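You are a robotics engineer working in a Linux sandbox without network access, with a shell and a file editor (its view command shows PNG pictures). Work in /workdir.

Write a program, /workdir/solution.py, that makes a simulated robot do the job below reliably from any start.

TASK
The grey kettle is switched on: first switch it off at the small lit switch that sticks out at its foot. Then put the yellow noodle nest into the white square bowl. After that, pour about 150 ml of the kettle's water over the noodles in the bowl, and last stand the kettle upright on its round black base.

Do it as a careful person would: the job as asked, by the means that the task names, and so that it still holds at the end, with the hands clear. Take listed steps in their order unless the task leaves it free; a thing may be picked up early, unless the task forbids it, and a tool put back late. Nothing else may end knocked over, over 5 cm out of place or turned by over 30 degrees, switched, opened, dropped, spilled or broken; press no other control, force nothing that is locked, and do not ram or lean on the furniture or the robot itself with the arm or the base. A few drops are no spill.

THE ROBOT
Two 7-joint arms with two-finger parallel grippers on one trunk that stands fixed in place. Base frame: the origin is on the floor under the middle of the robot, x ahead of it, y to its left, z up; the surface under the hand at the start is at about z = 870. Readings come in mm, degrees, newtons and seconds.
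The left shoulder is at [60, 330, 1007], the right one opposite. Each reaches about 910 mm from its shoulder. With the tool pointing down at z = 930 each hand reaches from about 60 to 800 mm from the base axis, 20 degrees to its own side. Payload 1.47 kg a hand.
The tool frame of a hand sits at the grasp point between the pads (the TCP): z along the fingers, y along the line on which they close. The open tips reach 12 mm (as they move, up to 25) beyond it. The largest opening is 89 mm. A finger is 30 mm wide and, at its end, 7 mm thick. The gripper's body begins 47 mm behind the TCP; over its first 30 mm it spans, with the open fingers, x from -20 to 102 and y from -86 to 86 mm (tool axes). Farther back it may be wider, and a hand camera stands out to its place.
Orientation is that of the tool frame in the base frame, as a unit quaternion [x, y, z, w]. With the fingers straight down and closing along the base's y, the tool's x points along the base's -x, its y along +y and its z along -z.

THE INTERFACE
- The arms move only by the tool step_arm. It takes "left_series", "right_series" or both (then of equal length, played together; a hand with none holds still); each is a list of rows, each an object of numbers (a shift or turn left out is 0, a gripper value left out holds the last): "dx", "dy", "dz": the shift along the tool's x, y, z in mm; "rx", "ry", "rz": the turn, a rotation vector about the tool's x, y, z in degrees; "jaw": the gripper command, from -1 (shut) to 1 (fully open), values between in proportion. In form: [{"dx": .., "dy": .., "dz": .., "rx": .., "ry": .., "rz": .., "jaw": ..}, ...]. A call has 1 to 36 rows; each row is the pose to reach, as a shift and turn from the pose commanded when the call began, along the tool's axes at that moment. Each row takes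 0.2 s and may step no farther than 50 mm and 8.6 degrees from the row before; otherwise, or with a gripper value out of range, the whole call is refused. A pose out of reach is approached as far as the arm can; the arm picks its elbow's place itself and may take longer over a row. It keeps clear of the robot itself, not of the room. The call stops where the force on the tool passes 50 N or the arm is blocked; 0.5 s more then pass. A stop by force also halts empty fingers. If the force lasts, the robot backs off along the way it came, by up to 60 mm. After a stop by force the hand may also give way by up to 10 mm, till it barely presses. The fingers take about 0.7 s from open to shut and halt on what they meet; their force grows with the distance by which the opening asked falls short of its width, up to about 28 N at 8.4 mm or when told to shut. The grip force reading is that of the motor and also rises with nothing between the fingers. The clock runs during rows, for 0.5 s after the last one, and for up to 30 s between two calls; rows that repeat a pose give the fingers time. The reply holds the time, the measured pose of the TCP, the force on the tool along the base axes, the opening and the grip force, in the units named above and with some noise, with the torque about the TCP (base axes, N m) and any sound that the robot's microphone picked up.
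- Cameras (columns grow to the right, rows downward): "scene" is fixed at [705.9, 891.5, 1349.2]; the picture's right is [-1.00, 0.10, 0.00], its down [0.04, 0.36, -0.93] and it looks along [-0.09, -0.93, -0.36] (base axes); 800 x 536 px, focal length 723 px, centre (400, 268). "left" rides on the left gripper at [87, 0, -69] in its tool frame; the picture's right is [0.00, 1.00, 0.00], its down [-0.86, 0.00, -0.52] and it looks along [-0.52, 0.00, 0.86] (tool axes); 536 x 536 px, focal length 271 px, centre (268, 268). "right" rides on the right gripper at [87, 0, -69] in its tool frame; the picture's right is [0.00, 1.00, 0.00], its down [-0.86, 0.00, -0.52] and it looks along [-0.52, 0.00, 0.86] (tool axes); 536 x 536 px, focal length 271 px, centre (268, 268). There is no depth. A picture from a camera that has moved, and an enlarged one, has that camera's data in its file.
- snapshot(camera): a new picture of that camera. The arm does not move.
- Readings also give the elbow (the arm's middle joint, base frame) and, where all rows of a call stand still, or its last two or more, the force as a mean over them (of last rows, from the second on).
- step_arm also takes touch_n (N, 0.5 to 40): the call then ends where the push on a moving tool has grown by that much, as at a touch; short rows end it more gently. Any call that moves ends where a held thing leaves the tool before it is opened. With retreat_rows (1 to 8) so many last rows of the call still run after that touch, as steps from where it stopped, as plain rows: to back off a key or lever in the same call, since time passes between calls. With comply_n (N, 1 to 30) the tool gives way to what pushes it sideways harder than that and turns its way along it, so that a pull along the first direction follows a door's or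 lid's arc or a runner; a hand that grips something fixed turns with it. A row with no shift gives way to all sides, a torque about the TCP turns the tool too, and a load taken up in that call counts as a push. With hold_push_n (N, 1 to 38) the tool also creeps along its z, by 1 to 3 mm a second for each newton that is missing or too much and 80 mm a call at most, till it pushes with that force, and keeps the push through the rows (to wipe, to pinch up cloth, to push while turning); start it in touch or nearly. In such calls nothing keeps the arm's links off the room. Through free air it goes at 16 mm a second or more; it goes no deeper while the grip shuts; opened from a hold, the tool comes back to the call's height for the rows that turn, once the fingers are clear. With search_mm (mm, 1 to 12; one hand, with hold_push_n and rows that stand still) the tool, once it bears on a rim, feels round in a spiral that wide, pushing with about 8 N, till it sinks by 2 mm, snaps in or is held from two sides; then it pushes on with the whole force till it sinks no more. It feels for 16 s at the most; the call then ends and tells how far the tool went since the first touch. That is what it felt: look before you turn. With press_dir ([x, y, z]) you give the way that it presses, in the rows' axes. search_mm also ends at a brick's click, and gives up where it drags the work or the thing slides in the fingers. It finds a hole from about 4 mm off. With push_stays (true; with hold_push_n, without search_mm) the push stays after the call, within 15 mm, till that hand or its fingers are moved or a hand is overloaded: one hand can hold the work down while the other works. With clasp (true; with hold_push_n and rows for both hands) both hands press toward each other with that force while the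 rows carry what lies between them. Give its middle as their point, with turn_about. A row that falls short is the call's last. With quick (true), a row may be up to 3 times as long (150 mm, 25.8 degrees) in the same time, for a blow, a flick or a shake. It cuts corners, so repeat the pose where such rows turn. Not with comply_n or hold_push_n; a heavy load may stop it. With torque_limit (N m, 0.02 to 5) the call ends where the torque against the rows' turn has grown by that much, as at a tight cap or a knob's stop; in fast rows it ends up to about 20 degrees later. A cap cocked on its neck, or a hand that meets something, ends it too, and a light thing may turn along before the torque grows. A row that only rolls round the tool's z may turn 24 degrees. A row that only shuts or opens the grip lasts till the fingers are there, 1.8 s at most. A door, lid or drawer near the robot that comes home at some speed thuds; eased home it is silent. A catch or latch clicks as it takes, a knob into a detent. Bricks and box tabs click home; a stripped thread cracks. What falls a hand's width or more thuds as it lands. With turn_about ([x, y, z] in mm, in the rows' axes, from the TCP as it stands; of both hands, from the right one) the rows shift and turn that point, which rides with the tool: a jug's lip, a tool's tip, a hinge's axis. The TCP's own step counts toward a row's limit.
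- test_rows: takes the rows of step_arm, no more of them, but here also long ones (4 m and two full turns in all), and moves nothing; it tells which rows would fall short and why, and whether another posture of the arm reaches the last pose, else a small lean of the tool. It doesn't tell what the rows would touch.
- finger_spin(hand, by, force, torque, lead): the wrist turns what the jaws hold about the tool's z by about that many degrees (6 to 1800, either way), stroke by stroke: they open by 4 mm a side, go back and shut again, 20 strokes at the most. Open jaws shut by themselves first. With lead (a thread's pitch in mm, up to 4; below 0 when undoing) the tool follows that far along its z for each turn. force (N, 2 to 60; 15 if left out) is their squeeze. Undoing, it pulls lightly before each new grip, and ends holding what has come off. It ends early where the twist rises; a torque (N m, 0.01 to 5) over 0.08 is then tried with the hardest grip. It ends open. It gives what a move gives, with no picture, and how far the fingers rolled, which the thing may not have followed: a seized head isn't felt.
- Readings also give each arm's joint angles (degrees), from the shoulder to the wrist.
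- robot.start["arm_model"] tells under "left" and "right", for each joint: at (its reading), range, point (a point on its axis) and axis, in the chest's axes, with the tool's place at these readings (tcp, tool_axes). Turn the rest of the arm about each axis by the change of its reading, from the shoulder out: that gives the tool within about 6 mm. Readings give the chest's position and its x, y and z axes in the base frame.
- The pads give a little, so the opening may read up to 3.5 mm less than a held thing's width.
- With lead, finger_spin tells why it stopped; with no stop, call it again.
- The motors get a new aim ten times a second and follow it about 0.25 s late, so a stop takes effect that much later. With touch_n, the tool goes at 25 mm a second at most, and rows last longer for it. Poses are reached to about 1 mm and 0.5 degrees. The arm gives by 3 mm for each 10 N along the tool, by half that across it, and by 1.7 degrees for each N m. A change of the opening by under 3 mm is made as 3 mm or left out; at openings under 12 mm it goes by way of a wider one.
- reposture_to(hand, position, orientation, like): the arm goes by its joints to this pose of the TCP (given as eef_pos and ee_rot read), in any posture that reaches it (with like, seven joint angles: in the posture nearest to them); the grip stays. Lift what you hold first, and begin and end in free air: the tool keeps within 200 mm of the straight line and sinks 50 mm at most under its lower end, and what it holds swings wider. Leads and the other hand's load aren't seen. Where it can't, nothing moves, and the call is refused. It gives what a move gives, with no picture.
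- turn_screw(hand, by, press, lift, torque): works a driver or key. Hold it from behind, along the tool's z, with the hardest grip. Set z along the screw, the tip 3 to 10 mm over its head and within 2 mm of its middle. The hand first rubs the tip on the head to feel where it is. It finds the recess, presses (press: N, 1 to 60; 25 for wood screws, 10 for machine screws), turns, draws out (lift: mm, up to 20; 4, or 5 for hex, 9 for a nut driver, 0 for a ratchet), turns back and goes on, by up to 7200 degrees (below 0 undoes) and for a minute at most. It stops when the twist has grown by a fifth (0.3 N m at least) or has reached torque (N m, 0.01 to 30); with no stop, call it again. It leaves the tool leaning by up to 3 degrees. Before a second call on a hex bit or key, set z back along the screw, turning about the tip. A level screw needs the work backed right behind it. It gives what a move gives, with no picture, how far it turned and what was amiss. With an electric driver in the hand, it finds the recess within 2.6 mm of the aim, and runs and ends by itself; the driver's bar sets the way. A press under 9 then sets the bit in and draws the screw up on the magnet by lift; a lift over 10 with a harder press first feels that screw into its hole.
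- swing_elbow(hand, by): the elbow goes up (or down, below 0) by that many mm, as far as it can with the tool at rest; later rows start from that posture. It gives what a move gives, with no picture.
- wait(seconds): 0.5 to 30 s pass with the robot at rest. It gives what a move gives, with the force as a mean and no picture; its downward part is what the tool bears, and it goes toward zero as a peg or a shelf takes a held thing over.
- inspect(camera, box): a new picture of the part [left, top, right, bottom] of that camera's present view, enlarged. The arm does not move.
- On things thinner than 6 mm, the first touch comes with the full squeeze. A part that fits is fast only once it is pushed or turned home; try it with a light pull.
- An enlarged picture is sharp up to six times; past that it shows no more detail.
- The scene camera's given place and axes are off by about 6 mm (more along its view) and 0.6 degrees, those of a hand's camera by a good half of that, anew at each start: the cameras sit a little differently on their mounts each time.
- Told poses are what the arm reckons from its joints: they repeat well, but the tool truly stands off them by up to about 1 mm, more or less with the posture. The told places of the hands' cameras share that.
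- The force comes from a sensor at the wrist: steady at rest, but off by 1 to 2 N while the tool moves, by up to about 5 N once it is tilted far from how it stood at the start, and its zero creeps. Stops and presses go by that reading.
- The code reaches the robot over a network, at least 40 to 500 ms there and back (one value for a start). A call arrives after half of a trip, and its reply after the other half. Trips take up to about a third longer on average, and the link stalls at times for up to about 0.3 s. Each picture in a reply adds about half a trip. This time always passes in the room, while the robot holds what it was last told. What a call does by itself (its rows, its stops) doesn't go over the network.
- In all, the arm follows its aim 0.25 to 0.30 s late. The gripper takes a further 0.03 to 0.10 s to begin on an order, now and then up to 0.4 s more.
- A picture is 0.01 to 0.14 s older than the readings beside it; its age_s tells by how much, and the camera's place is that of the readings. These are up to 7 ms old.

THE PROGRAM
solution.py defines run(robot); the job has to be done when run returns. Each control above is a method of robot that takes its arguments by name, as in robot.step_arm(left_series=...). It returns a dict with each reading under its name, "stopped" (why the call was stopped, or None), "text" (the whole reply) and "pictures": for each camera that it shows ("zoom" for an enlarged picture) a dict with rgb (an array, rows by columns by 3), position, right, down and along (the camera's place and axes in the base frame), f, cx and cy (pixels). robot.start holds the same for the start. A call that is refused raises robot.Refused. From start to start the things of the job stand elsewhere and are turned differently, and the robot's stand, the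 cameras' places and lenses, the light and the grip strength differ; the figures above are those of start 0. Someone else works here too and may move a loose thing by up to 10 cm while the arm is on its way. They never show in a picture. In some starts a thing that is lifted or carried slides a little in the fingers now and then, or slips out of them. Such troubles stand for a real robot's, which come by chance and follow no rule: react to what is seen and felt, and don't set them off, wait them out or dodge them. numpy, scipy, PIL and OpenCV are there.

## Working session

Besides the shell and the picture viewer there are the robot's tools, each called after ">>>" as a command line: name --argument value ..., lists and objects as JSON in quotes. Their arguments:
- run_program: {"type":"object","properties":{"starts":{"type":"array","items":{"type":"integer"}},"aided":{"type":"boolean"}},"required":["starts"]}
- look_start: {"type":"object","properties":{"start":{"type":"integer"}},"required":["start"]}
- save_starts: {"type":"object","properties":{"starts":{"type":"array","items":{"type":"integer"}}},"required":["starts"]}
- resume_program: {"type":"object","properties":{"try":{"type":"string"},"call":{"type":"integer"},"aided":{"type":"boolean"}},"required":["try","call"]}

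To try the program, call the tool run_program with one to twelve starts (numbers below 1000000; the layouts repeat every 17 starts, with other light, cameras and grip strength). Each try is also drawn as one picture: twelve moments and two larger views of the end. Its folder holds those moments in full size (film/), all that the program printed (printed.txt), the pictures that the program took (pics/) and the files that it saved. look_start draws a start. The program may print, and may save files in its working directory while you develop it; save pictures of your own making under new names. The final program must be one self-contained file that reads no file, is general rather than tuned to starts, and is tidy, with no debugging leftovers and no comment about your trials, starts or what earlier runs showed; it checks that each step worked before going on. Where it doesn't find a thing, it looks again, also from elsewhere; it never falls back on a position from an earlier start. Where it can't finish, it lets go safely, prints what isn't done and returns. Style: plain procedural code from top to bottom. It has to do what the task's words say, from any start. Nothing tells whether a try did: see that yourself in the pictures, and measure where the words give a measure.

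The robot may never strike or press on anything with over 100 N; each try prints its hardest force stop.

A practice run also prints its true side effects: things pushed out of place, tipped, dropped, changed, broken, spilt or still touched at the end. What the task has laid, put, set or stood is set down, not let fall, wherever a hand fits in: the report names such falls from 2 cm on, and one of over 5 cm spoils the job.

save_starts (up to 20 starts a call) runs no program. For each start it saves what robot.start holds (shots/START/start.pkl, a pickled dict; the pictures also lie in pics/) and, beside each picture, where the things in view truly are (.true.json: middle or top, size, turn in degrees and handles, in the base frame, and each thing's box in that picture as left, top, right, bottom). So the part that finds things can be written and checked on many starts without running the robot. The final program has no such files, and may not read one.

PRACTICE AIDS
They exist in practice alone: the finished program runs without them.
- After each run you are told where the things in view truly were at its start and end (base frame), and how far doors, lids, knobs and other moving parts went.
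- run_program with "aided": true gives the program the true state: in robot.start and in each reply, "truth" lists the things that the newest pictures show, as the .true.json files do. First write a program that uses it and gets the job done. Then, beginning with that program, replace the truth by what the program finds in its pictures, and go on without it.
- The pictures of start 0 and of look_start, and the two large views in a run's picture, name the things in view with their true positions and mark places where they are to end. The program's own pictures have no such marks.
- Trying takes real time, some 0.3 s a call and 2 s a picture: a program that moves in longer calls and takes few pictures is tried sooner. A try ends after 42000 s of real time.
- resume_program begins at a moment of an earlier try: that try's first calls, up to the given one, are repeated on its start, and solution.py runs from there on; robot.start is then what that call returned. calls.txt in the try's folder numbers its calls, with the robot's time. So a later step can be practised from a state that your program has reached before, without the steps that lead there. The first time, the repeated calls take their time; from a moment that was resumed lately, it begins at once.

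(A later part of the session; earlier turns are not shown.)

```bash
cd /workdir && cat p3_vision.py
```

```text
# ---------------------------------------------------------------- pictures

def project(picture, points):
    line = np.asarray(points, float) - picture["position"]
    depth = np.maximum(line @ picture["along"], 1.0)
    return np.stack([picture["cx"] - 0.5 + picture["f"] * (line @ picture["right"]) / depth,
                     picture["cy"] - 0.5 + picture["f"] * (line @ picture["down"]) / depth], -1)


def sample(image, pixels):
    """The image's values at a table of pixels, and 0 outside it."""
    pixels = np.clip(pixels, -9, 9999).astype(np.float32)
    return cv2.remap(image, pixels[..., 0], pixels[..., 1], cv2.INTER_LINEAR)


def covered(picture, points):
    """A mask of the pixels behind the convex hull of the points."""
    hull = cv2.convexHull(np.clip(project(picture, points), -9999, 9999).astype(np.int32))
    return cv2.fillConvexPoly(np.zeros_like(picture["open"]), hull, 1)


def camera_data(raw, camera):
    """Where a picture's camera truly is, as far as its mount has been measured."""
    picture = {name: np.array(raw[name], float) for name in ("position", "right", "down", "along", "f", "cx", "cy")}
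    if camera in state["mount"]:
        tool = hand_pose(camera)
        shift, spin = compose(compose(tool, state["mount"][camera]), inverse(tool))
        picture.update({name: spin @ picture[name] for name in ("right", "down", "along")},
                       position=shift + spin @ picture["position"])
    return picture


def prepared(raw, camera):
    """The picture with its brightness, its yellow parts and a mask of what the camera's own hand does not hide."""
    picture = camera_data(raw, camera)
    picture["rgb"] = np.asarray(raw["rgb"], np.float32)
    picture["light"] = np.log(picture["rgb"].mean(axis=2) + 12)
    red, green, blue = cv2.split(cv2.GaussianBlur(picture["rgb"], (0, 0), 1))
    picture["yellow"] = np.float32((green - blue > 0.25 * red + 4) & (red > green) & (green > 0.65 * red))
    picture["open"] = np.pad(np.ones(np.subtract(red.shape, 6), np.float32), 3)
    if camera in SIDE:
        gap = reading(camera, "finger_gap")
        finger = [block((-17, 17), (-2, 13), (-45, 26 - gap / 8)), block((-14, 17), (0, 26), (-45, -20)),
                  block((-10, 14), (15, 50), (-70, -46))]
        for part in [(part + [0, gap / 2, 0]) * [1, side, 1] for part in finger for side in (1, -1)] + [
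                block((-24, 34), (-62, 62), (-75, -46))]:
            picture["open"] *= 1 - covered(picture, placed(hand_pose(camera), part))
    return picture


def view(camera):
    return prepared(call("snapshot", camera=camera)["pictures"][camera], camera)


def close_view(hand, points):
    """An enlarged picture of the part of the hand camera's view that holds the points."""
    eye, axes = compose(hand_pose(hand), (HAND_CAMERA, turn([0, -CAMERA_DIP, 0])))
    pixels = project(dict(position=eye, right=axes[:, 1], down=-axes[:, 0], along=axes[:, 2], f=271, cx=268, cy=268), points)
    box = np.r_[np.clip(pixels.min(axis=0) - 15, 0, 496), np.clip(pixels.max(axis=0) + 15, 40, 536)]
    return prepared(call("inspect", camera=hand, box=box.astype(int).tolist())["pictures"]["zoom"], hand)


# ---------------------------------------------------------------- outlines
# An outline is a table of points on a thing's edges, in the thing's frame, as seen from eye. A row holds
# the place, the edge's direction, the direction to its darker side, and how sure it is that this side is darker.

def edge(points, dark, sure=1.0):
    along = np.gradient(points, axis=0)
    return np.c_[points, along / np.linalg.norm(along, axis=1, keepdims=True),
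                 np.broadcast_to(dark, points.shape), np.full(len(points), sure)]


def straight(begin, end, count, dark, sure=1.0):
    return edge(np.linspace(begin, end, count), dark, sure)


def moved_outline(pose, outline):
    return np.c_[placed(pose, outline[:, :3]), outline[:, 3:6] @ pose[1].T, outline[:, 6:9] @ pose[1].T, outline[:, 9]]


def finger_outline(eye):
    """The wide open fingers, in the tool frame."""
    edges = [((11, 44.4, 12), (-8, 44.4, 12), 1), ((-15, 44.4, 5), (-15, 44.4, -18), 1),
             ((15, 51.4, 9), (15, 51.4, 1), -1), ((15, 52.8, -5), (15, 52.8, -19), -1)]
    return np.vstack([straight(np.multiply(begin, [1, side, 1]), np.multiply(end, [1, side, 1]), 12, [0, side * out, 0])
                      for side in (1, -1) for begin, end, out in edges])


def bowl_outline(eye):
    return edge(rounded_square(BOWL_HALF - 0.6, 67.5), circle(1, 0, 80), 0.25)


def disc_outline(eye, radius, low, high):
    """A dark disc: the far half of its top and the near half of its foot."""
    out = circle(1, 0, 72)
    near = out @ eye > radius
    return np.vstack([edge(out * radius + UP * high, -out)[~near], edge(out * radius + UP * low, -out)[near]])


def base_outline(eye):
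    return disc_outline(eye, BASE_RADIUS, 1, 21.7)


def nest_outline(eye):
    return disc_outline(eye, NEST_WIDTH / 2 - 1.5, 4, NEST_HEIGHT - 5)


def on_body(heading, z, across=0.0):
    return toward(heading) * body_radius(z) + toward(heading + 90) * across + UP * z


def body_outline(eye, marks=True):
    """The kettle's flanks, the black band at its foot, its lid's edge and the gauge on its side."""
    parts = [edge(circle(78.5, 18, 72), -UP), edge(circle(59, 197, 72), UP)]
    for side in (1, -1):
        flank = heading_of(eye) + side * np.degrees(np.arccos(min(1, (80 - eye[2] / 10) / np.hypot(eye[0], eye[1]))))
        parts.append(straight(on_body(flank, 35), on_body(flank, 175), 20, -toward(flank), 0))
        if marks:
            parts.append(straight(on_body(GAUGE_HEADING, 40, 12 * side), on_body(GAUGE_HEADING, 140, 12 * side), 14,
                                  -side * toward(GAUGE_HEADING + 90)))
    parts = np.vstack(parts)
    facing = np.sum(parts[:, :2] * (eye - parts[:, :3])[:, :2], axis=1) / np.linalg.norm(eye - parts[:, :3], axis=1)
    return parts[(parts[:, 9] == 0) | (facing > 15)]


def kettle_outline(eye):
    """The body, and what it does not hide of the handle and the switch."""
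    parts = []
    for begin, end, radius, count in (([72, 0, 178.5], [98, 0, 178.5], 11.5, 6), ([122.5, 0, 145], [126.8, 0, 65], 11, 18),
                                      ([88, 0, 38], [104, 0, 38], 9, 4)):
        across = np.cross(np.subtract(end, begin), np.subtract(begin, eye))
        across *= radius / np.linalg.norm(across)
        parts += [straight(begin + out, end + out, count, -out / radius) for out in (across, -across)]
    for side in (1, -1):
        parts.append(moved_outline((np.zeros(3), turn(UP * SWITCH_HEADING)),
                                   straight([101, 12.5 * side, 19], [120, 12.5 * side, 16], 6, [0, -side, 0])))
    parts = np.vstack(parts)
    rays = parts[:, None, :3] + (eye - parts[:, None, :3]) * np.linspace(0, 0.6, 25)[:, None]
    behind = (np.hypot(rays[..., 0], rays[..., 1]) < body_radius(rays[..., 2]) + 3) & (rays[..., 2] < 215)
    return np.vstack([body_outline(eye), parts[~behind.any(axis=1)]])


# ---------------------------------------------------------------- matching outlines

def drawn(picture, outline, shifts=0.0):
    """The outline's pixels, and at each the edge's normal toward its lighter side."""
    pixels, ahead, darker = (project(picture, shifts + outline[:, :3] + step) for step in (0, outline[:, 3:6], outline[:, 6:9]))
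    normals = (ahead - pixels)[..., ::-1] * [1, -1]
    return pixels, normals * (np.sign(np.sum(normals * (pixels - darker), axis=-1)) / (np.linalg.norm(normals, axis=-1) + 1e-9))[..., None]


def outline_at(picture, outline_of, pose):
    return moved_outline(pose, outline_of(placed(inverse(pose), picture["position"])))


def search(picture, outline_of, centre, radius, headings):
    """The few upright poses around centre at which the outline best follows the picture's edges."""
    blur = max(0.8, 1.5 * picture["f"] / np.linalg.norm(centre - picture["position"]))
    slope = np.dstack(np.gradient(cv2.GaussianBlur(picture["light"], (0, 0), blur))[::-1]) * blur
    slope = np.dstack([slope / (np.linalg.norm(slope, axis=2, keepdims=True) + 0.02), np.ones_like(picture["open"])])
    slope = np.float32(slope * picture["open"][..., None])
    steps = np.arange(-radius, radius + 1, 4 if radius < 300 else 5)
    shifts = np.stack(np.meshgrid(steps, steps, [0]), -1).reshape(-1, 1, 3)
    shifts = shifts[np.linalg.norm(shifts[:, 0], axis=1) <= radius]
    scores = []
    for heading in headings:
        outline = outline_at(picture, outline_of, (centre, turn(UP * heading)))[::2]
        pixels, normals = drawn(picture, outline, shifts)
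        there = sample(slope, pixels)
        rise, sure = np.sum(there[..., :2] * normals, axis=-1), outline[:, 9] / 2
        merit = sure * rise + (1 - sure) * (2 * rise ** 2 - np.sum(there[..., :2] ** 2, axis=-1))
        scores.append(merit.sum(axis=1) / np.sqrt(there[..., 2].sum(axis=1) + 10))
    scores, poses = np.array(scores), []
    for _ in range(3):
        row, column = np.unravel_index(scores.argmax(), scores.shape)
        poses.append((centre + shifts[column, 0], turn(UP * headings[row])))
        scores[:, np.linalg.norm(shifts[:, 0] - shifts[column, 0], axis=1) < 12] = -np.inf
    return poses


def edges_near(picture, outline, reach):
    """For each visible point of the outline: its place, the best edge pixel within reach, the normal, and if there is one."""
    pixels, normals = drawn(picture, outline)
    offsets = np.arange(-reach - 1, reach + 1.1, 0.5)
    lines = pixels[:, None] + normals[:, None] * offsets[:, None]
    profiles = np.array([sample(picture["light"], lines + normals[:, None, ::-1] * [step, -step]) for step in (-2, 0, 2)])
    rises = profiles[..., 4:] - profiles[..., :-4]
    strength = np.maximum(rises.mean(axis=0), -rises.mean(axis=0) * (1 - outline[:, 9:]))
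    peaks = ((strength > 0.035 + 0.08 * outline[:, 9:] ** 2) & (strength > 1.2 * np.ptp(rises, axis=0)))[:, 1:-1]
    peaks &= (strength[:, 1:-1] >= strength[:, :-2]) & (strength[:, 1:-1] > strength[:, 2:])
    best = (peaks * np.sqrt(np.abs(strength[:, 1:-1])) * np.exp(-(offsets[3:-3] / reach) ** 2)).argmax(axis=1)
    before, at, after = (np.take_along_axis(strength, best[:, None] + step, 1)[:, 0] for step in (0, 1, 2))
    shift = offsets[3 + best] + np.clip(0.25 * (after - before) / np.maximum(2 * at - before - after, 1e-6), -0.25, 0.25)
    seen = sample(picture["open"], lines[:, [2, len(offsets) // 2, -3]]).min(axis=1) > 0.99
    return outline[seen, :3], (pixels + normals * shift[:, None])[seen], normals[seen], peaks.any(axis=1)[seen]


def fit(picture, outline_of, pose, slack, reaches=(8, 5, 3, 2)):
    """Move the pose, by about slack along and about its own axes, till the outline lies on the picture's edges.

    Gives the pose, the share of the outline that is in view, and the share of that which lies on an edge.
    """
    slack = np.array(slack, float)
    change, free = np.zeros(6), np.flatnonzero(slack)

    def moved(change):
        return compose(pose, (change[:3], turn(change[3:])))

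    def misses(change):
        return np.sum((project(picture, placed(moved(change), points)) - targets) * normals, axis=1)

    for reach in reaches:
        outline = outline_at(picture, outline_of, moved(change))
        points, targets, normals, found = edges_near(picture, outline, reach)
        if found.sum() < 8:
            return pose, 0.0, 0.0
        points = placed(inverse(moved(change)), points)
        for _ in range(4):
            miss = misses(change)
            slopes = np.array([misses(change + 0.1 * np.eye(6)[k]) - miss for k in free]) / 0.1
            weights = found / (1 + (miss / (0.3 * reach)) ** 2) ** 2
            change[free] -= np.linalg.solve((slopes * weights) @ slopes.T + np.diag(4 / slack[free] ** 2),
                                            slopes @ (weights * miss) + 4 * change[free] / slack[free] ** 2)
    tolerance = max(1.0, 0.8 * picture["f"] / np.linalg.norm(placed(moved(change), points[0]) - picture["position"]))
    return moved(change), len(found) / len(outline), float(np.mean(found & (np.abs(misses(change)) < tolerance)))


# ---------------------------------------------------------------- finding the things

COUNTER = np.array([580.0, 50.0, TABLE])  # the middle of the work space
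NEAR, ANYWHERE = 170, 450                 # search radii
GOOD_MATCH = {"kettle": 0.52, "bowl": 0.68, "nest": 0.8, "base": 0.68}
VIEWS = ((-5, 290), (20, 290), (0, 150), (-30, 290), (0, 0))  # turn from the shoulder's line, distance back


def without(picture, mask):
    return dict(picture, open=picture["open"] * (1 - cv2.dilate(mask, np.ones((7, 7), np.uint8))))


def without_kettle(picture):
    return without(picture, covered(picture, placed(kettle_now(), kettle_hull())))


def guesses(picture, thing, centre, radius):
    """Rough poses of the thing that the picture suggests around centre."""
    def plain_body(eye):
        return body_outline(eye, marks=False)

    if thing == "kettle":
        bodies = [fit(picture, plain_body, pose, [10, 10, 4, 0, 0, 0])[0]
                  for pose in search(picture, plain_body, centre, radius, [0])]
        return [search(picture, kettle_outline, body[0], 0, range(0, 360, 3))[0] for body in bodies]
    if thing == "bowl":
        return search(picture, bowl_outline, centre, radius, range(0, 90, 9))
    return search(picture, base_outline if thing == "base" else nest_outline, centre, radius, [0])


def looks_white(picture, bowl):
    """Whether what lies just inside the rim is neither dark nor blue."""
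    rings = placed(bowl, [rounded_square(half, 67.5) for half in (46, 50.5, 54.5)])
    pixels = project(picture, rings)
    colours = sample(picture["rgb"], pixels)[sample(picture["open"], pixels) > 0.99] / np.median(picture["rgb"], axis=(0, 1))
    return (len(colours) > 10 and np.percentile(colours.mean(axis=1), 20) > 0.62
            and np.percentile(colours[:, 2] - 1.35 * colours[:, 0], 80) < 0)


def match(picture, thing, guess):
    """The thing's pose near the guess, the share of it that is in view, and how well it matches."""
    if thing == "kettle":
        pose, seen, quality = fit(picture, kettle_outline, guess, [10, 10, 4, 1, 1, 5])
        return pose, seen, quality * (off_kettle(picture["position"][None], pose) > 20)
    if thing == "bowl":
        pose, seen, quality = fit(picture, bowl_outline, guess, [10, 10, 4, 1.5, 1.5, 8])
        return pose, seen, quality * looks_white(picture, pose)
    if thing == "base":
        return fit(picture, base_outline, guess, [10, 10, 0, 0, 0, 0])
    pose, seen, _ = fit(picture, nest_outline, guess, [10, 10, 2, 0, 0, 0], (12, 8, 8))
    inner, outer = (covered(picture, placed(pose, np.vstack([circle(r, 8), circle(r, 20)]))) * picture["open"]
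                    for r in (27, 45))
    filled = np.sum(inner * picture["yellow"]) / (inner.sum() + 1)
    return pose, seen, filled * min(1, 1.8 * inner.sum() / (np.sum(outer * picture["yellow"]) + 1))


def spot(picture, thing, radius=NEAR, rough=False):
    """Note where the thing stands, if the picture shows it.

    A weak match will do where the thing stood before, or for a rough place that is checked from nearer by.
    """
    def convinces(pose, seen, quality):
        if rough or apart(pose[0], old[0]) < 12:
            return seen > 0.35 and quality > 0.4 - 0.05 * rough
        return seen > 0.5 and quality > GOOD_MATCH[thing]

    if thing == "nest":
        picture = dict(picture, light=-cv2.GaussianBlur(picture["yellow"], (0, 0), 1))
    elif thing != "kettle":
        picture = without(without_kettle(picture) if "held" in state else picture, picture["yellow"])
    old = state[thing]
    unmoved = match(picture, thing, old)
    found = [unmoved]
    if not convinces(*unmoved) or unmoved[2] < GOOD_MATCH[thing]:
        centre = at_height(COUNTER if radius == ANYWHERE else old[0], old[0][2])
        found += [match(picture, thing, guess) for guess in guesses(picture, thing, centre, radius)]
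    found = [item for item in found if convinces(*item)]
    if not found:
        return False
    pose = max(found, key=lambda item: (item[2] - 0.3 + 0.06 * (item is unmoved)) * np.sqrt(item[1]))[0]
    state[thing] = at_height(pose[0], old[0][2]), turn(UP * heading_of(pose[1][:, 0]))
    return True


def survey():
    """Measure the hand cameras' mounts by the fingers that they see, and find the things roughly."""
    pictures = state["robot"].start["pictures"]
    for hand in SIDE:
        tool = hand_pose(hand)
        picture = prepared(pictures[hand], None)
        fingers, _, quality = fit(picture, finger_outline, tool, [8, 8, 8, 0, 0, 0], (20, 12, 6, 3, 2))
        if quality > 0.3:
            state["mount"][hand] = compose(inverse(fingers), tool)
    picture = prepared(pictures["scene"], "scene")
    for thing, z in (("kettle", SEAT), ("bowl", TABLE), ("nest", TABLE)):
        state[thing] = at_height(COUNTER, z), np.eye(3)
        spot(picture, thing, ANYWHERE, rough=True)


def go_to_view(hand, point, offset, back):
    """Bring the hand's camera high over the counter, back mm short of the point; tells whether it got there."""
    heading = heading_of(point - shoulder(hand)) - offset * SIDE[hand]
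    pose = camera_pose(at_height(point - toward(heading) * back, TABLE + 370), heading,
                       np.degrees(np.arctan2(330, back)) + 13)
    return off_kettle(placed(pose, hand_hull(89)), kettle_now()) > 30 and travel(hand, pose)


def overlook(hand, thing):
    """Find the thing from one place after another, helped by the scene camera; gives the picture that shows it."""
    for number, (offset, back) in enumerate(VIEWS * 2):
        if number == 1:
            park("right" if hand == "left" else "left")
            spot(view("scene"), thing, ANYWHERE, rough=True)
        if number == len(VIEWS):
            state[thing] = at_height(COUNTER, state[thing][0][2]), state[thing][1]
        if go_to_view(hand, state[thing][0], offset, back):
            picture = view(hand)
            if spot(picture, thing) or spot(picture, thing, ANYWHERE):
                return picture
    raise Failed(f"the {thing} is nowhere to be seen")


def find(thing, hand, picture=None):
    if not spot(picture or view(hand), thing):
        overlook(hand, thing)


def stands_still(thing, hand):
    """Look at the thing again; tells whether it is where it was, and the hand too."""
    old = state[thing]
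    if spot(view(hand), thing):
        return apart(old[0], state[thing][0]) < 12
    overlook(hand, thing)
    return False


def lamp_is_lit(picture):
    """Whether the switch bears a bright dot with dark all round it."""
    points = LAMP + block((-5, 5), (-5, 5), (-3, 3))[:, None] + np.vstack([np.zeros(3), circle(7, 0, 12)])
    light = sample(picture["light"], project(picture, placed(state["kettle"], points)))
    return (light[:, 0] - light[:, 1:].max(axis=1)).max() > 0.6


def crowding(picture, point, heading):
    """How much of the counter under the open fingers is dark or coloured, and so may be some other thing."""
    feet = np.vstack([block((-18, 18), (44 * side, 60 * side), (0, 15)) for side in (1, -1)])
    colours, around = (sample(picture["rgb"], project(picture, points)[None])[0]
                       for points in (placed((point, turn(UP * heading)), feet), point + circle(70, 0, 60)))
    blue_or_red = (colours[:, 2] > 1.4 * colours[:, 0]) | (colours[:, 0] > 2 * colours[:, 1])
    return float(np.mean(blue_or_red | (colours.mean(axis=1) < 0.45 * np.median(around.mean(axis=1)))))


def check_grip():
    """Measure with the left camera how the kettle sits in the right hand, since it may have slid.

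    It can droop between the pads only by prying them apart, so their gap tells that part.
    """
    def about_handle(eye):
        return moved_outline((-HANDLE, np.eye(3)), kettle_outline(eye + HANDLE))

    picture = close_view("left", placed(kettle_now(), kettle_hull() * 1.15 - UP * 15))
    gap = reading("right", "finger_gap")
    handle = compose(kettle_now(), (HANDLE, turn([0, 1.5 * (state["gap"] - gap), 0])))
    slips = [(np.zeros(3), turn(spin)) for spin in ([0, 0, 0], [-6, 0, 0], [0, 0, 6], [0, 0, -6])] + [(-UP * 12, np.eye(3))]
    found = [fit(picture, about_handle, compose(handle, slip), [2, 3, 6, 4, 0, 3], (24, 14, 8, 4, 3)) for slip in slips]
    best, _, quality = max(found, key=lambda item: item[2] + 0.04 * (item is found[0]))
    kettle = compose(best if quality > 0.4 else handle, (-HANDLE, np.eye(3)))
    state.update(held=compose(inverse(hand_pose("right")), kettle), gap=gap)


def water_line(picture, bowl):
    """The height up to which water tints the bowl's far walls blue-green, or 0 if no such line shows."""
    heights = np.arange(8, 62, 0.5)
    wall = np.array([rounded_square(np.interp(z, [5, 69], [41, 55]), z, 180) for z in heights])
    sight = placed(inverse(bowl), picture["position"]) - wall
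    at_rim = wall + sight * (69 - wall[..., 2:]) / sight[..., 2:]
    pixels = project(picture, placed(bowl, wall))
    seen = (np.linalg.norm(at_rim[..., :2], 5, axis=-1) < 53) & (sample(picture["open"], pixels) > 0.99)
    red, green, blue = cv2.split(np.log(cv2.GaussianBlur(picture["rgb"], (0, 0), 1.5) + 10))
    tint = sample((green + blue) / 2 - red, pixels)
    tint -= np.median(tint[-20:][seen[-20:]])
    tint = np.where(seen & (tint > -0.15), np.clip(tint, -0.04, 0.08), np.nan)
    bands = np.lib.stride_tricks.sliding_window_view(tint, 6, axis=0).mean(axis=2)
    step = np.nan_to_num((bands[:-6] - bands[6:]) * (bands[:-6] > 0.015))
    lines = heights[step.argmax(axis=0) + 6][step.max(axis=0) > 0.035]
    return float(np.median(lines)) if len(lines) >= 5 else 0.0


def water_in_bowl():
    """The water in ml around the floating nest: 0 if it is too low to show, None if the bowl has left its place."""
    picture = close_view("left", placed(state["bowl"], circle(70, 69)))
    picture = without_kettle(without(picture, picture["yellow"]))
    bowl, _, quality = fit(picture, bowl_outline, state["bowl"], [10, 10, 1, 0, 0, 8], (16, 10, 6, 4, 3))
    if quality < 0.4 or apart(bowl[0], state["bowl"][0]) > 12:
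        return None
    return float(np.interp(water_line(picture, bowl), [5, 19, 33, 60], [0, 50, 150, 385]))
```

```bash
cd /workdir && cat p1_motion.py p2_shapes.py
```

```text
"""Switch the kettle off, put the noodle nest into the bowl, pour 150 ml over it, put the kettle back.

Lengths are in mm and angles in degrees, in the robot's base frame unless a comment says otherwise.
A pose is a pair (position, rotation matrix).
"""
import cv2
import numpy as np
from scipy.optimize import least_squares
from scipy.spatial.transform import Rotation

TABLE = 870.0
UP = np.array([0.0, 0.0, 1.0])
SIDE = {"left": 1, "right": -1}
HAND_CAMERA = np.array([87.0, 0.0, -69.0])  # in the tool frame
CAMERA_DIP = 31.2                           # between the camera's axis and the fingers

state = {}  # the robot, its newest readings and what has been found so far


class Failed(Exception):
    """A step of the job cannot be finished."""


# ---------------------------------------------------------------- geometry

def turn(vector):
    return cv2.Rodrigues(np.radians(np.asarray(vector, float)))[0]


def turn_of(matrix):
    return np.degrees(Rotation.from_matrix(matrix).as_rotvec())


def toward(heading):
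    return np.array([np.cos(np.radians(heading)), np.sin(np.radians(heading)), 0.0])


def heading_of(vector):
    return np.degrees(np.arctan2(vector[1], vector[0]))


def at_height(point, z):
    return np.array([point[0], point[1], z], float)


def apart(a, b):
    """Horizontal distance."""
    return float(np.hypot(a[0] - b[0], a[1] - b[1]))


def tool_axes(heading, pitch, roll=0.0):
    """Fingers along heading, pitch below the horizon; the camera is on top at roll 0."""
    return turn(UP * heading) @ turn([0, 90 + pitch, 0]) @ turn(UP * (180 + roll))


def compose(a, b):
    return a[0] + a[1] @ b[0], a[1] @ b[1]


def inverse(a):
    return -a[1].T @ a[0], a[1].T


def shifted(pose, shift):
    return pose[0] + shift, pose[1]


def between(a, b, share):
    return a[0] + (b[0] - a[0]) * share, a[1] @ turn(turn_of(a[1].T @ b[1]) * share)


# ---------------------------------------------------------------- arm model

def shoulder(hand):
    return np.array(state["model"][hand]["point"][0]) + state["chest"]


def forward(hand, joints):
    """Tool pose, Jacobian and joint places for these joint angles."""
    model = state["model"][hand]
    link, places, axes = (state["chest"], np.eye(3)), [], []
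    for point, axis, angle, zero in zip(model["point"], model["axis"], joints, model["at"]):
        point, axis = np.array(point), np.array(axis)
        places.append(link[0] + link[1] @ point)
        axes.append(link[1] @ axis)
        spin = turn(axis * (angle - zero))
        link = compose(link, (point - spin @ point, spin))
    tool = compose(link, (np.array(model["tcp"]), np.array(model["tool_axes"]).T))
    jacobian = np.r_[np.cross(axes, tool[0] - np.array(places)).T / 300, np.array(axes).T]
    return tool, jacobian, np.array(places)


def predict(hand, joints, path):
    """Follow the path with the least joint motion, as the arm does.

    Gives the last joint angles, or None if the arm is stretched out, nears a joint's end or comes low.
    """
    limits = np.array(state["model"][hand]["range"])
    joints = np.array(joints, float)
    for goal in path:
        begin = forward(hand, joints)[0]
        count = int(np.linalg.norm(goal[0] - begin[0]) / 30 + np.linalg.norm(turn_of(begin[1].T @ goal[1])) / 5) + 1
        for step in range(1, count + 1):
            aim = between(begin, goal, step / count)
            for _ in range(20):
                tool, jacobian, places = forward(hand, joints)
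                error = np.r_[(aim[0] - tool[0]) / 300, np.radians(turn_of(aim[1] @ tool[1].T))]
                if np.abs(error).max() < 1e-3:
                    break
                joints += np.degrees(jacobian.T @ np.linalg.solve(jacobian @ jacobian.T + 3e-4 * np.eye(6), error))
            if np.abs(error).max() > 5e-3 or places[3, 2] < TABLE + 190 or places[4, 2] < TABLE + 130:
                return None
        if np.any(joints < limits[:, 0] + 5) or np.any(joints > limits[:, 1] - 5) or joints[3] < 30:
            return None
    return joints


def posture(hand, path):
    """Joint angles at the path's first pose, elbow up and wrist hardly twisted, from which the arm can follow it."""
    limits = np.array(state["model"][hand]["range"]) + np.outer([10, 10, 10, 8, 10, 10, 30], [1, -1])
    place, axes = path[0]
    swing = -SIDE[hand] * heading_of(place - axes[:, 2] * 200 - shoulder(hand))
    plain = np.array([swing, 15, 0, 105, 0, 45, 0], float)
    care = np.array([0.02, 0.001, 0.04, 0.001, 0.03, 0.001, 0.001])

    def error(joints):
        tool = forward(hand, joints)[0]
        return np.r_[tool[0] - place, 4 * turn_of(tool[1] @ axes.T), care * (joints - plain)]

    found = []
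    for spin in (0, -130, 130):
        first = np.clip(plain + spin * np.eye(7)[6], limits[:, 0] + 1, limits[:, 1] - 1)
        fit = least_squares(error, first, bounds=limits.T, xtol=1e-4, max_nfev=40)
        if np.linalg.norm(fit.fun[:6]) < 1 and predict(hand, fit.x, path) is not None:
            found.append((fit.cost, fit.x))
    return min(found, key=lambda item: item[0])[1] if found else None


# ---------------------------------------------------------------- moving

def call(name, **arguments):
    reply = getattr(state["robot"], name)(**arguments)
    if "left_eef_pos" in reply:
        state["readings"] = reply
    return reply


def reading(hand, name):
    return state["readings"][f"{hand}_{name}"]


def hand_pose(hand):
    return np.array(reading(hand, "eef_pos"), float), Rotation.from_quat(reading(hand, "ee_rot")).as_matrix()


def follow(hand, path, gap=None, **options):
    """Play one row for each pose of the path; tells whether the arm got through without a stop."""
    for first in range(0, len(path), 36):
        back, rows = inverse(hand_pose(hand)), []
        for pose in path[first:first + 36]:
            shift, spin = compose(back, pose)
            rows.append(dict(zip(("dx", "dy", "dz", "rx", "ry", "rz"), map(float, np.r_[shift, turn_of(spin)]))))
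            if gap is not None:
                rows[-1]["jaw"] = float(np.clip(gap / 44.5 - 1, -1, 1))
        if call("step_arm", **{f"{hand}_series": rows}, **options)["stopped"]:
            return False
    return True


def glide(begin, goals, mm, degrees, ease=True):
    """Poses from begin through the goals, on average mm and degrees apart, with a soft start and end."""
    poses = [begin] + list(goals)
    rows = [max(np.linalg.norm(b[0] - a[0]) / mm, np.linalg.norm(turn_of(a[1].T @ b[1])) / degrees, 1e-6)
            for a, b in zip(poses, poses[1:])]
    marks = np.r_[0, np.cumsum(rows)]
    shares = np.linspace(0, 1, int(np.ceil(marks[-1] - 0.01)) + 1)[1:]
    if ease:
        shares = shares * shares * (3 - 2 * shares)
    legs = np.interp(shares * marks[-1], marks, np.arange(len(poses)))
    return [between(poses[min(int(leg), len(rows) - 1)], poses[min(int(leg), len(rows) - 1) + 1],
                    leg - min(int(leg), len(rows) - 1)) for leg in legs]


def move(hand, *goals, mm=25, degrees=5, gap=None):
    """Go through these poses in free air."""
    here = hand_pose(hand)
    if all(np.linalg.norm(goal[0] - here[0]) < 1.5 and np.linalg.norm(turn_of(here[1].T @ goal[1])) < 1 for goal in goals):
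        return
    if not follow(hand, glide(here, goals, mm, degrees), gap) or np.linalg.norm(hand_pose(hand)[0] - goals[-1][0]) > 25:
        raise Failed(f"the {hand} arm was stopped on its way")


def settle(hand, goal):
    """Take out what is left between the hand and its goal."""
    follow(hand, glide(hand_pose(hand), [goal], 10, 3) + [goal])


def feel(hand, goal, mm, newtons):
    """Creep to the goal; tells whether the hand touched something before it got there."""
    return not follow(hand, glide(hand_pose(hand), [goal], mm, 3, ease=False), touch_n=newtons)


def set_gap(hand, gap):
    if abs(reading(hand, "finger_gap") - gap) > 1:
        follow(hand, [hand_pose(hand)] * 4, gap)
    return reading(hand, "finger_gap")


def aloft(hand, pose):
    """The pose raised into the free air over the counter, and drawn in if it is far out."""
    rise, line = max(0, TABLE + 240 - pose[0][2]), pose[0] - shoulder(hand)
    return shifted(pose, UP * rise - toward(heading_of(line)) * rise * np.interp(np.hypot(*line[:2]), [400, 600], [0, 0.5]))


def swing(hand, pose, joints):
    """Go to the pose by the joints; tells whether the robot found a way."""
    try:
        reply = call("reposture_to", hand=hand, position=pose[0].tolist(), like=joints.tolist(),
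                     orientation=Rotation.from_matrix(pose[1]).as_quat().tolist())
    except state["robot"].Refused:
        return False
    if reply["stopped"]:
        raise Failed(f"the {hand} arm was stopped on its way")
    return True


def swing_is_free(hand, joints):
    """Whether the hand stays high and off the kettle while the joints turn evenly to these angles."""
    for between_joints in np.linspace(reading(hand, "joint angles"), joints, 12)[1:-1]:
        hull = placed(forward(hand, between_joints)[0], hand_hull(89))
        if hull[:, 2].min() < RIM + 60 or off_kettle(hull, kettle_now()) < 25:
            return False
    return True


def resting_pose(hand):
    return np.array([340, 520 * SIDE[hand], TABLE + 300]), tool_axes(25 * SIDE[hand], 65)


def park(hand):
    """Out of the other arm's way, high up on the hand's own side."""
    here, rest = hand_pose(hand), resting_pose(hand)
    if apart(here[0], rest[0]) > 20:
        joints = posture(hand, [rest])
        move(hand, aloft(hand, here))
        if not swing_is_free(hand, joints) or not swing(hand, rest, joints):
            move(hand, (at_height(here[0] + (rest[0] - here[0]) / 2, TABLE + 330), here[1]))
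            swing(hand, rest, joints)


def travel(hand, pose, *then, gap=None):
    """Go to the pose from above, in a posture fit for the poses after it; tells whether there is one."""
    above = aloft(hand, pose)
    joints = posture(hand, [above, pose, *then])
    if joints is None:
        return False
    move(hand, aloft(hand, hand_pose(hand)))
    if not swing_is_free(hand, joints) or not swing(hand, above, joints):
        park(hand)
        if not swing(hand, above, joints):
            return False
    move(hand, pose, gap=gap)
    return True


def hover(hand, pose, *then, gap=None):
    """Go to a pose higher than the bowl; tells whether it is in reach.

    The hand keeps low if the way is short or it carries something, and else comes from above.
    """
    here = hand_pose(hand)
    short = apart(here[0], pose[0]) < 120 and np.linalg.norm(turn_of(here[1].T @ pose[1])) < 45
    if not (short or is_holding(hand)) or predict(hand, reading(hand, "joint angles"), [pose, *then]) is None:
        return travel(hand, pose, *then, gap=gap)
    move(hand, (at_height(here[0], max(here[0][2], pose[0][2] - 30)), here[1]), pose, mm=18, gap=gap)
    return True


def is_holding(hand):
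    return reading(hand, "grasp_force") > 2


def camera_pose(place, heading, dip, roll=0):
    """The tool pose that puts the hand's camera at place, looking along heading and dip below the horizon."""
    axes = tool_axes(heading, dip + (CAMERA_DIP if roll else -CAMERA_DIP), roll)
    return place - axes @ HAND_CAMERA, axes


def weigh(hand, seconds):
    """The downward force on the hand at rest, in newtons."""
    return -call("wait", seconds=seconds)[f"{hand}_mean force"][2]



# ---------------------------------------------------------------- shapes
# A thing's frame has its origin under its middle; the kettle's x points to its handle.

RIM = TABLE + 69
BOWL_HALF, BOWL_CORNER = 58.0, 25.0
NEST_WIDTH, NEST_HEIGHT = 64.0, 28.0
SEAT = TABLE + 16                      # the kettle's foot on its base
BASE_RADIUS, BASE_TOP = 89.5, TABLE + 23
LIP = np.array([-79.0, 0.0, 194.0])
SWITCH_HEADING, GAUGE_HEADING = -60.0, -101.5
LAMP = toward(SWITCH_HEADING) * 105 + UP * 18
HANDLE, HANDLE_SLANT = np.array([124.0, -2.0, 128.0]), 3.0


def placed(pose, points):
    return pose[0] + np.asarray(points, float) @ pose[1].T


def circle(radius, z, count=24):
    angles = np.linspace(0, 2 * np.pi, count, endpoint=False)
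    return np.c_[radius * np.cos(angles), radius * np.sin(angles), np.full(count, z)]


def rounded_square(half, z, count=80):
    out = circle(1, 0, count)
    return out * half / np.linalg.norm(out, 5, axis=1, keepdims=True) + UP * z


def body_radius(z):
    return np.interp(z, [18, 195], [78, 60])


def block(xs, ys, zs):
    return np.stack(np.meshgrid(*(np.linspace(*span, 5) for span in (xs, ys, zs))), -1).reshape(-1, 3)


def kettle_hull():
    rings = [circle(body_radius(z), z) for z in np.linspace(0, 195, 14)]
    return np.vstack(rings + [block((-79, -62), (-10, 10), (170, 195)), block((110, 140), (-12, 12), (25, 190))])


def finger_hull(gap):
    finger = np.vstack([block((-16, 16), (0, 14), (-25, 27 - gap / 8)), block((-14, 14), (0, 30), (-45, -25)),
                        block((-8, 8), (15, 47), (-75, -42))]) + [0, gap / 2, 0]
    return np.vstack([finger, finger * [1, -1, 1]])


def hand_hull(gap):
    body = [block((-22, 32), (-50, 50), (-85, -47)), block((-36, 36), (-50, 50), (-150, -110)),
            block((-54, -32), (-18, 18), (-119, -81)), block((-40, 40), (-40, 40), (-250, -150))]
    return np.vstack([finger_hull(gap), block((77, 105), (-15, 15), (-98, -68)), *body])


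def off_upright(beside, above):
    """Least distance to an upright solid, from the points' distances beside and above it."""
    return float(np.hypot(np.maximum(beside, 0), np.maximum(above, 0)).min())


def off_bowl(points, bowl):
    local = np.abs(placed(inverse(bowl), points)[:, :2]) - (BOWL_HALF - BOWL_CORNER)
    return off_upright(np.linalg.norm(np.maximum(local, 0), axis=1) - BOWL_CORNER, points[:, 2] - RIM)


def off_base(points, base):
    return off_upright(np.linalg.norm((points - base[0])[:, :2], axis=1) - BASE_RADIUS, points[:, 2] - BASE_TOP)


def off_kettle(points, kettle):
    local = placed(inverse(kettle), points)
    return min(off_upright(np.hypot(local[:, 0], local[:, 1]) - body_radius(local[:, 2]), local[:, 2] - 230),
               off_upright(np.hypot(local[:, 0] - np.clip(local[:, 0], 0, 127), local[:, 1]) - 12, local[:, 2] - 190))


def tilt_of(pose):
    return float(np.degrees(np.arccos(np.clip(pose[1][2, 2], -1, 1))))


def kettle_now():
    return compose(hand_pose("right"), state["held"]) if "held" in state else state["kettle"]
```

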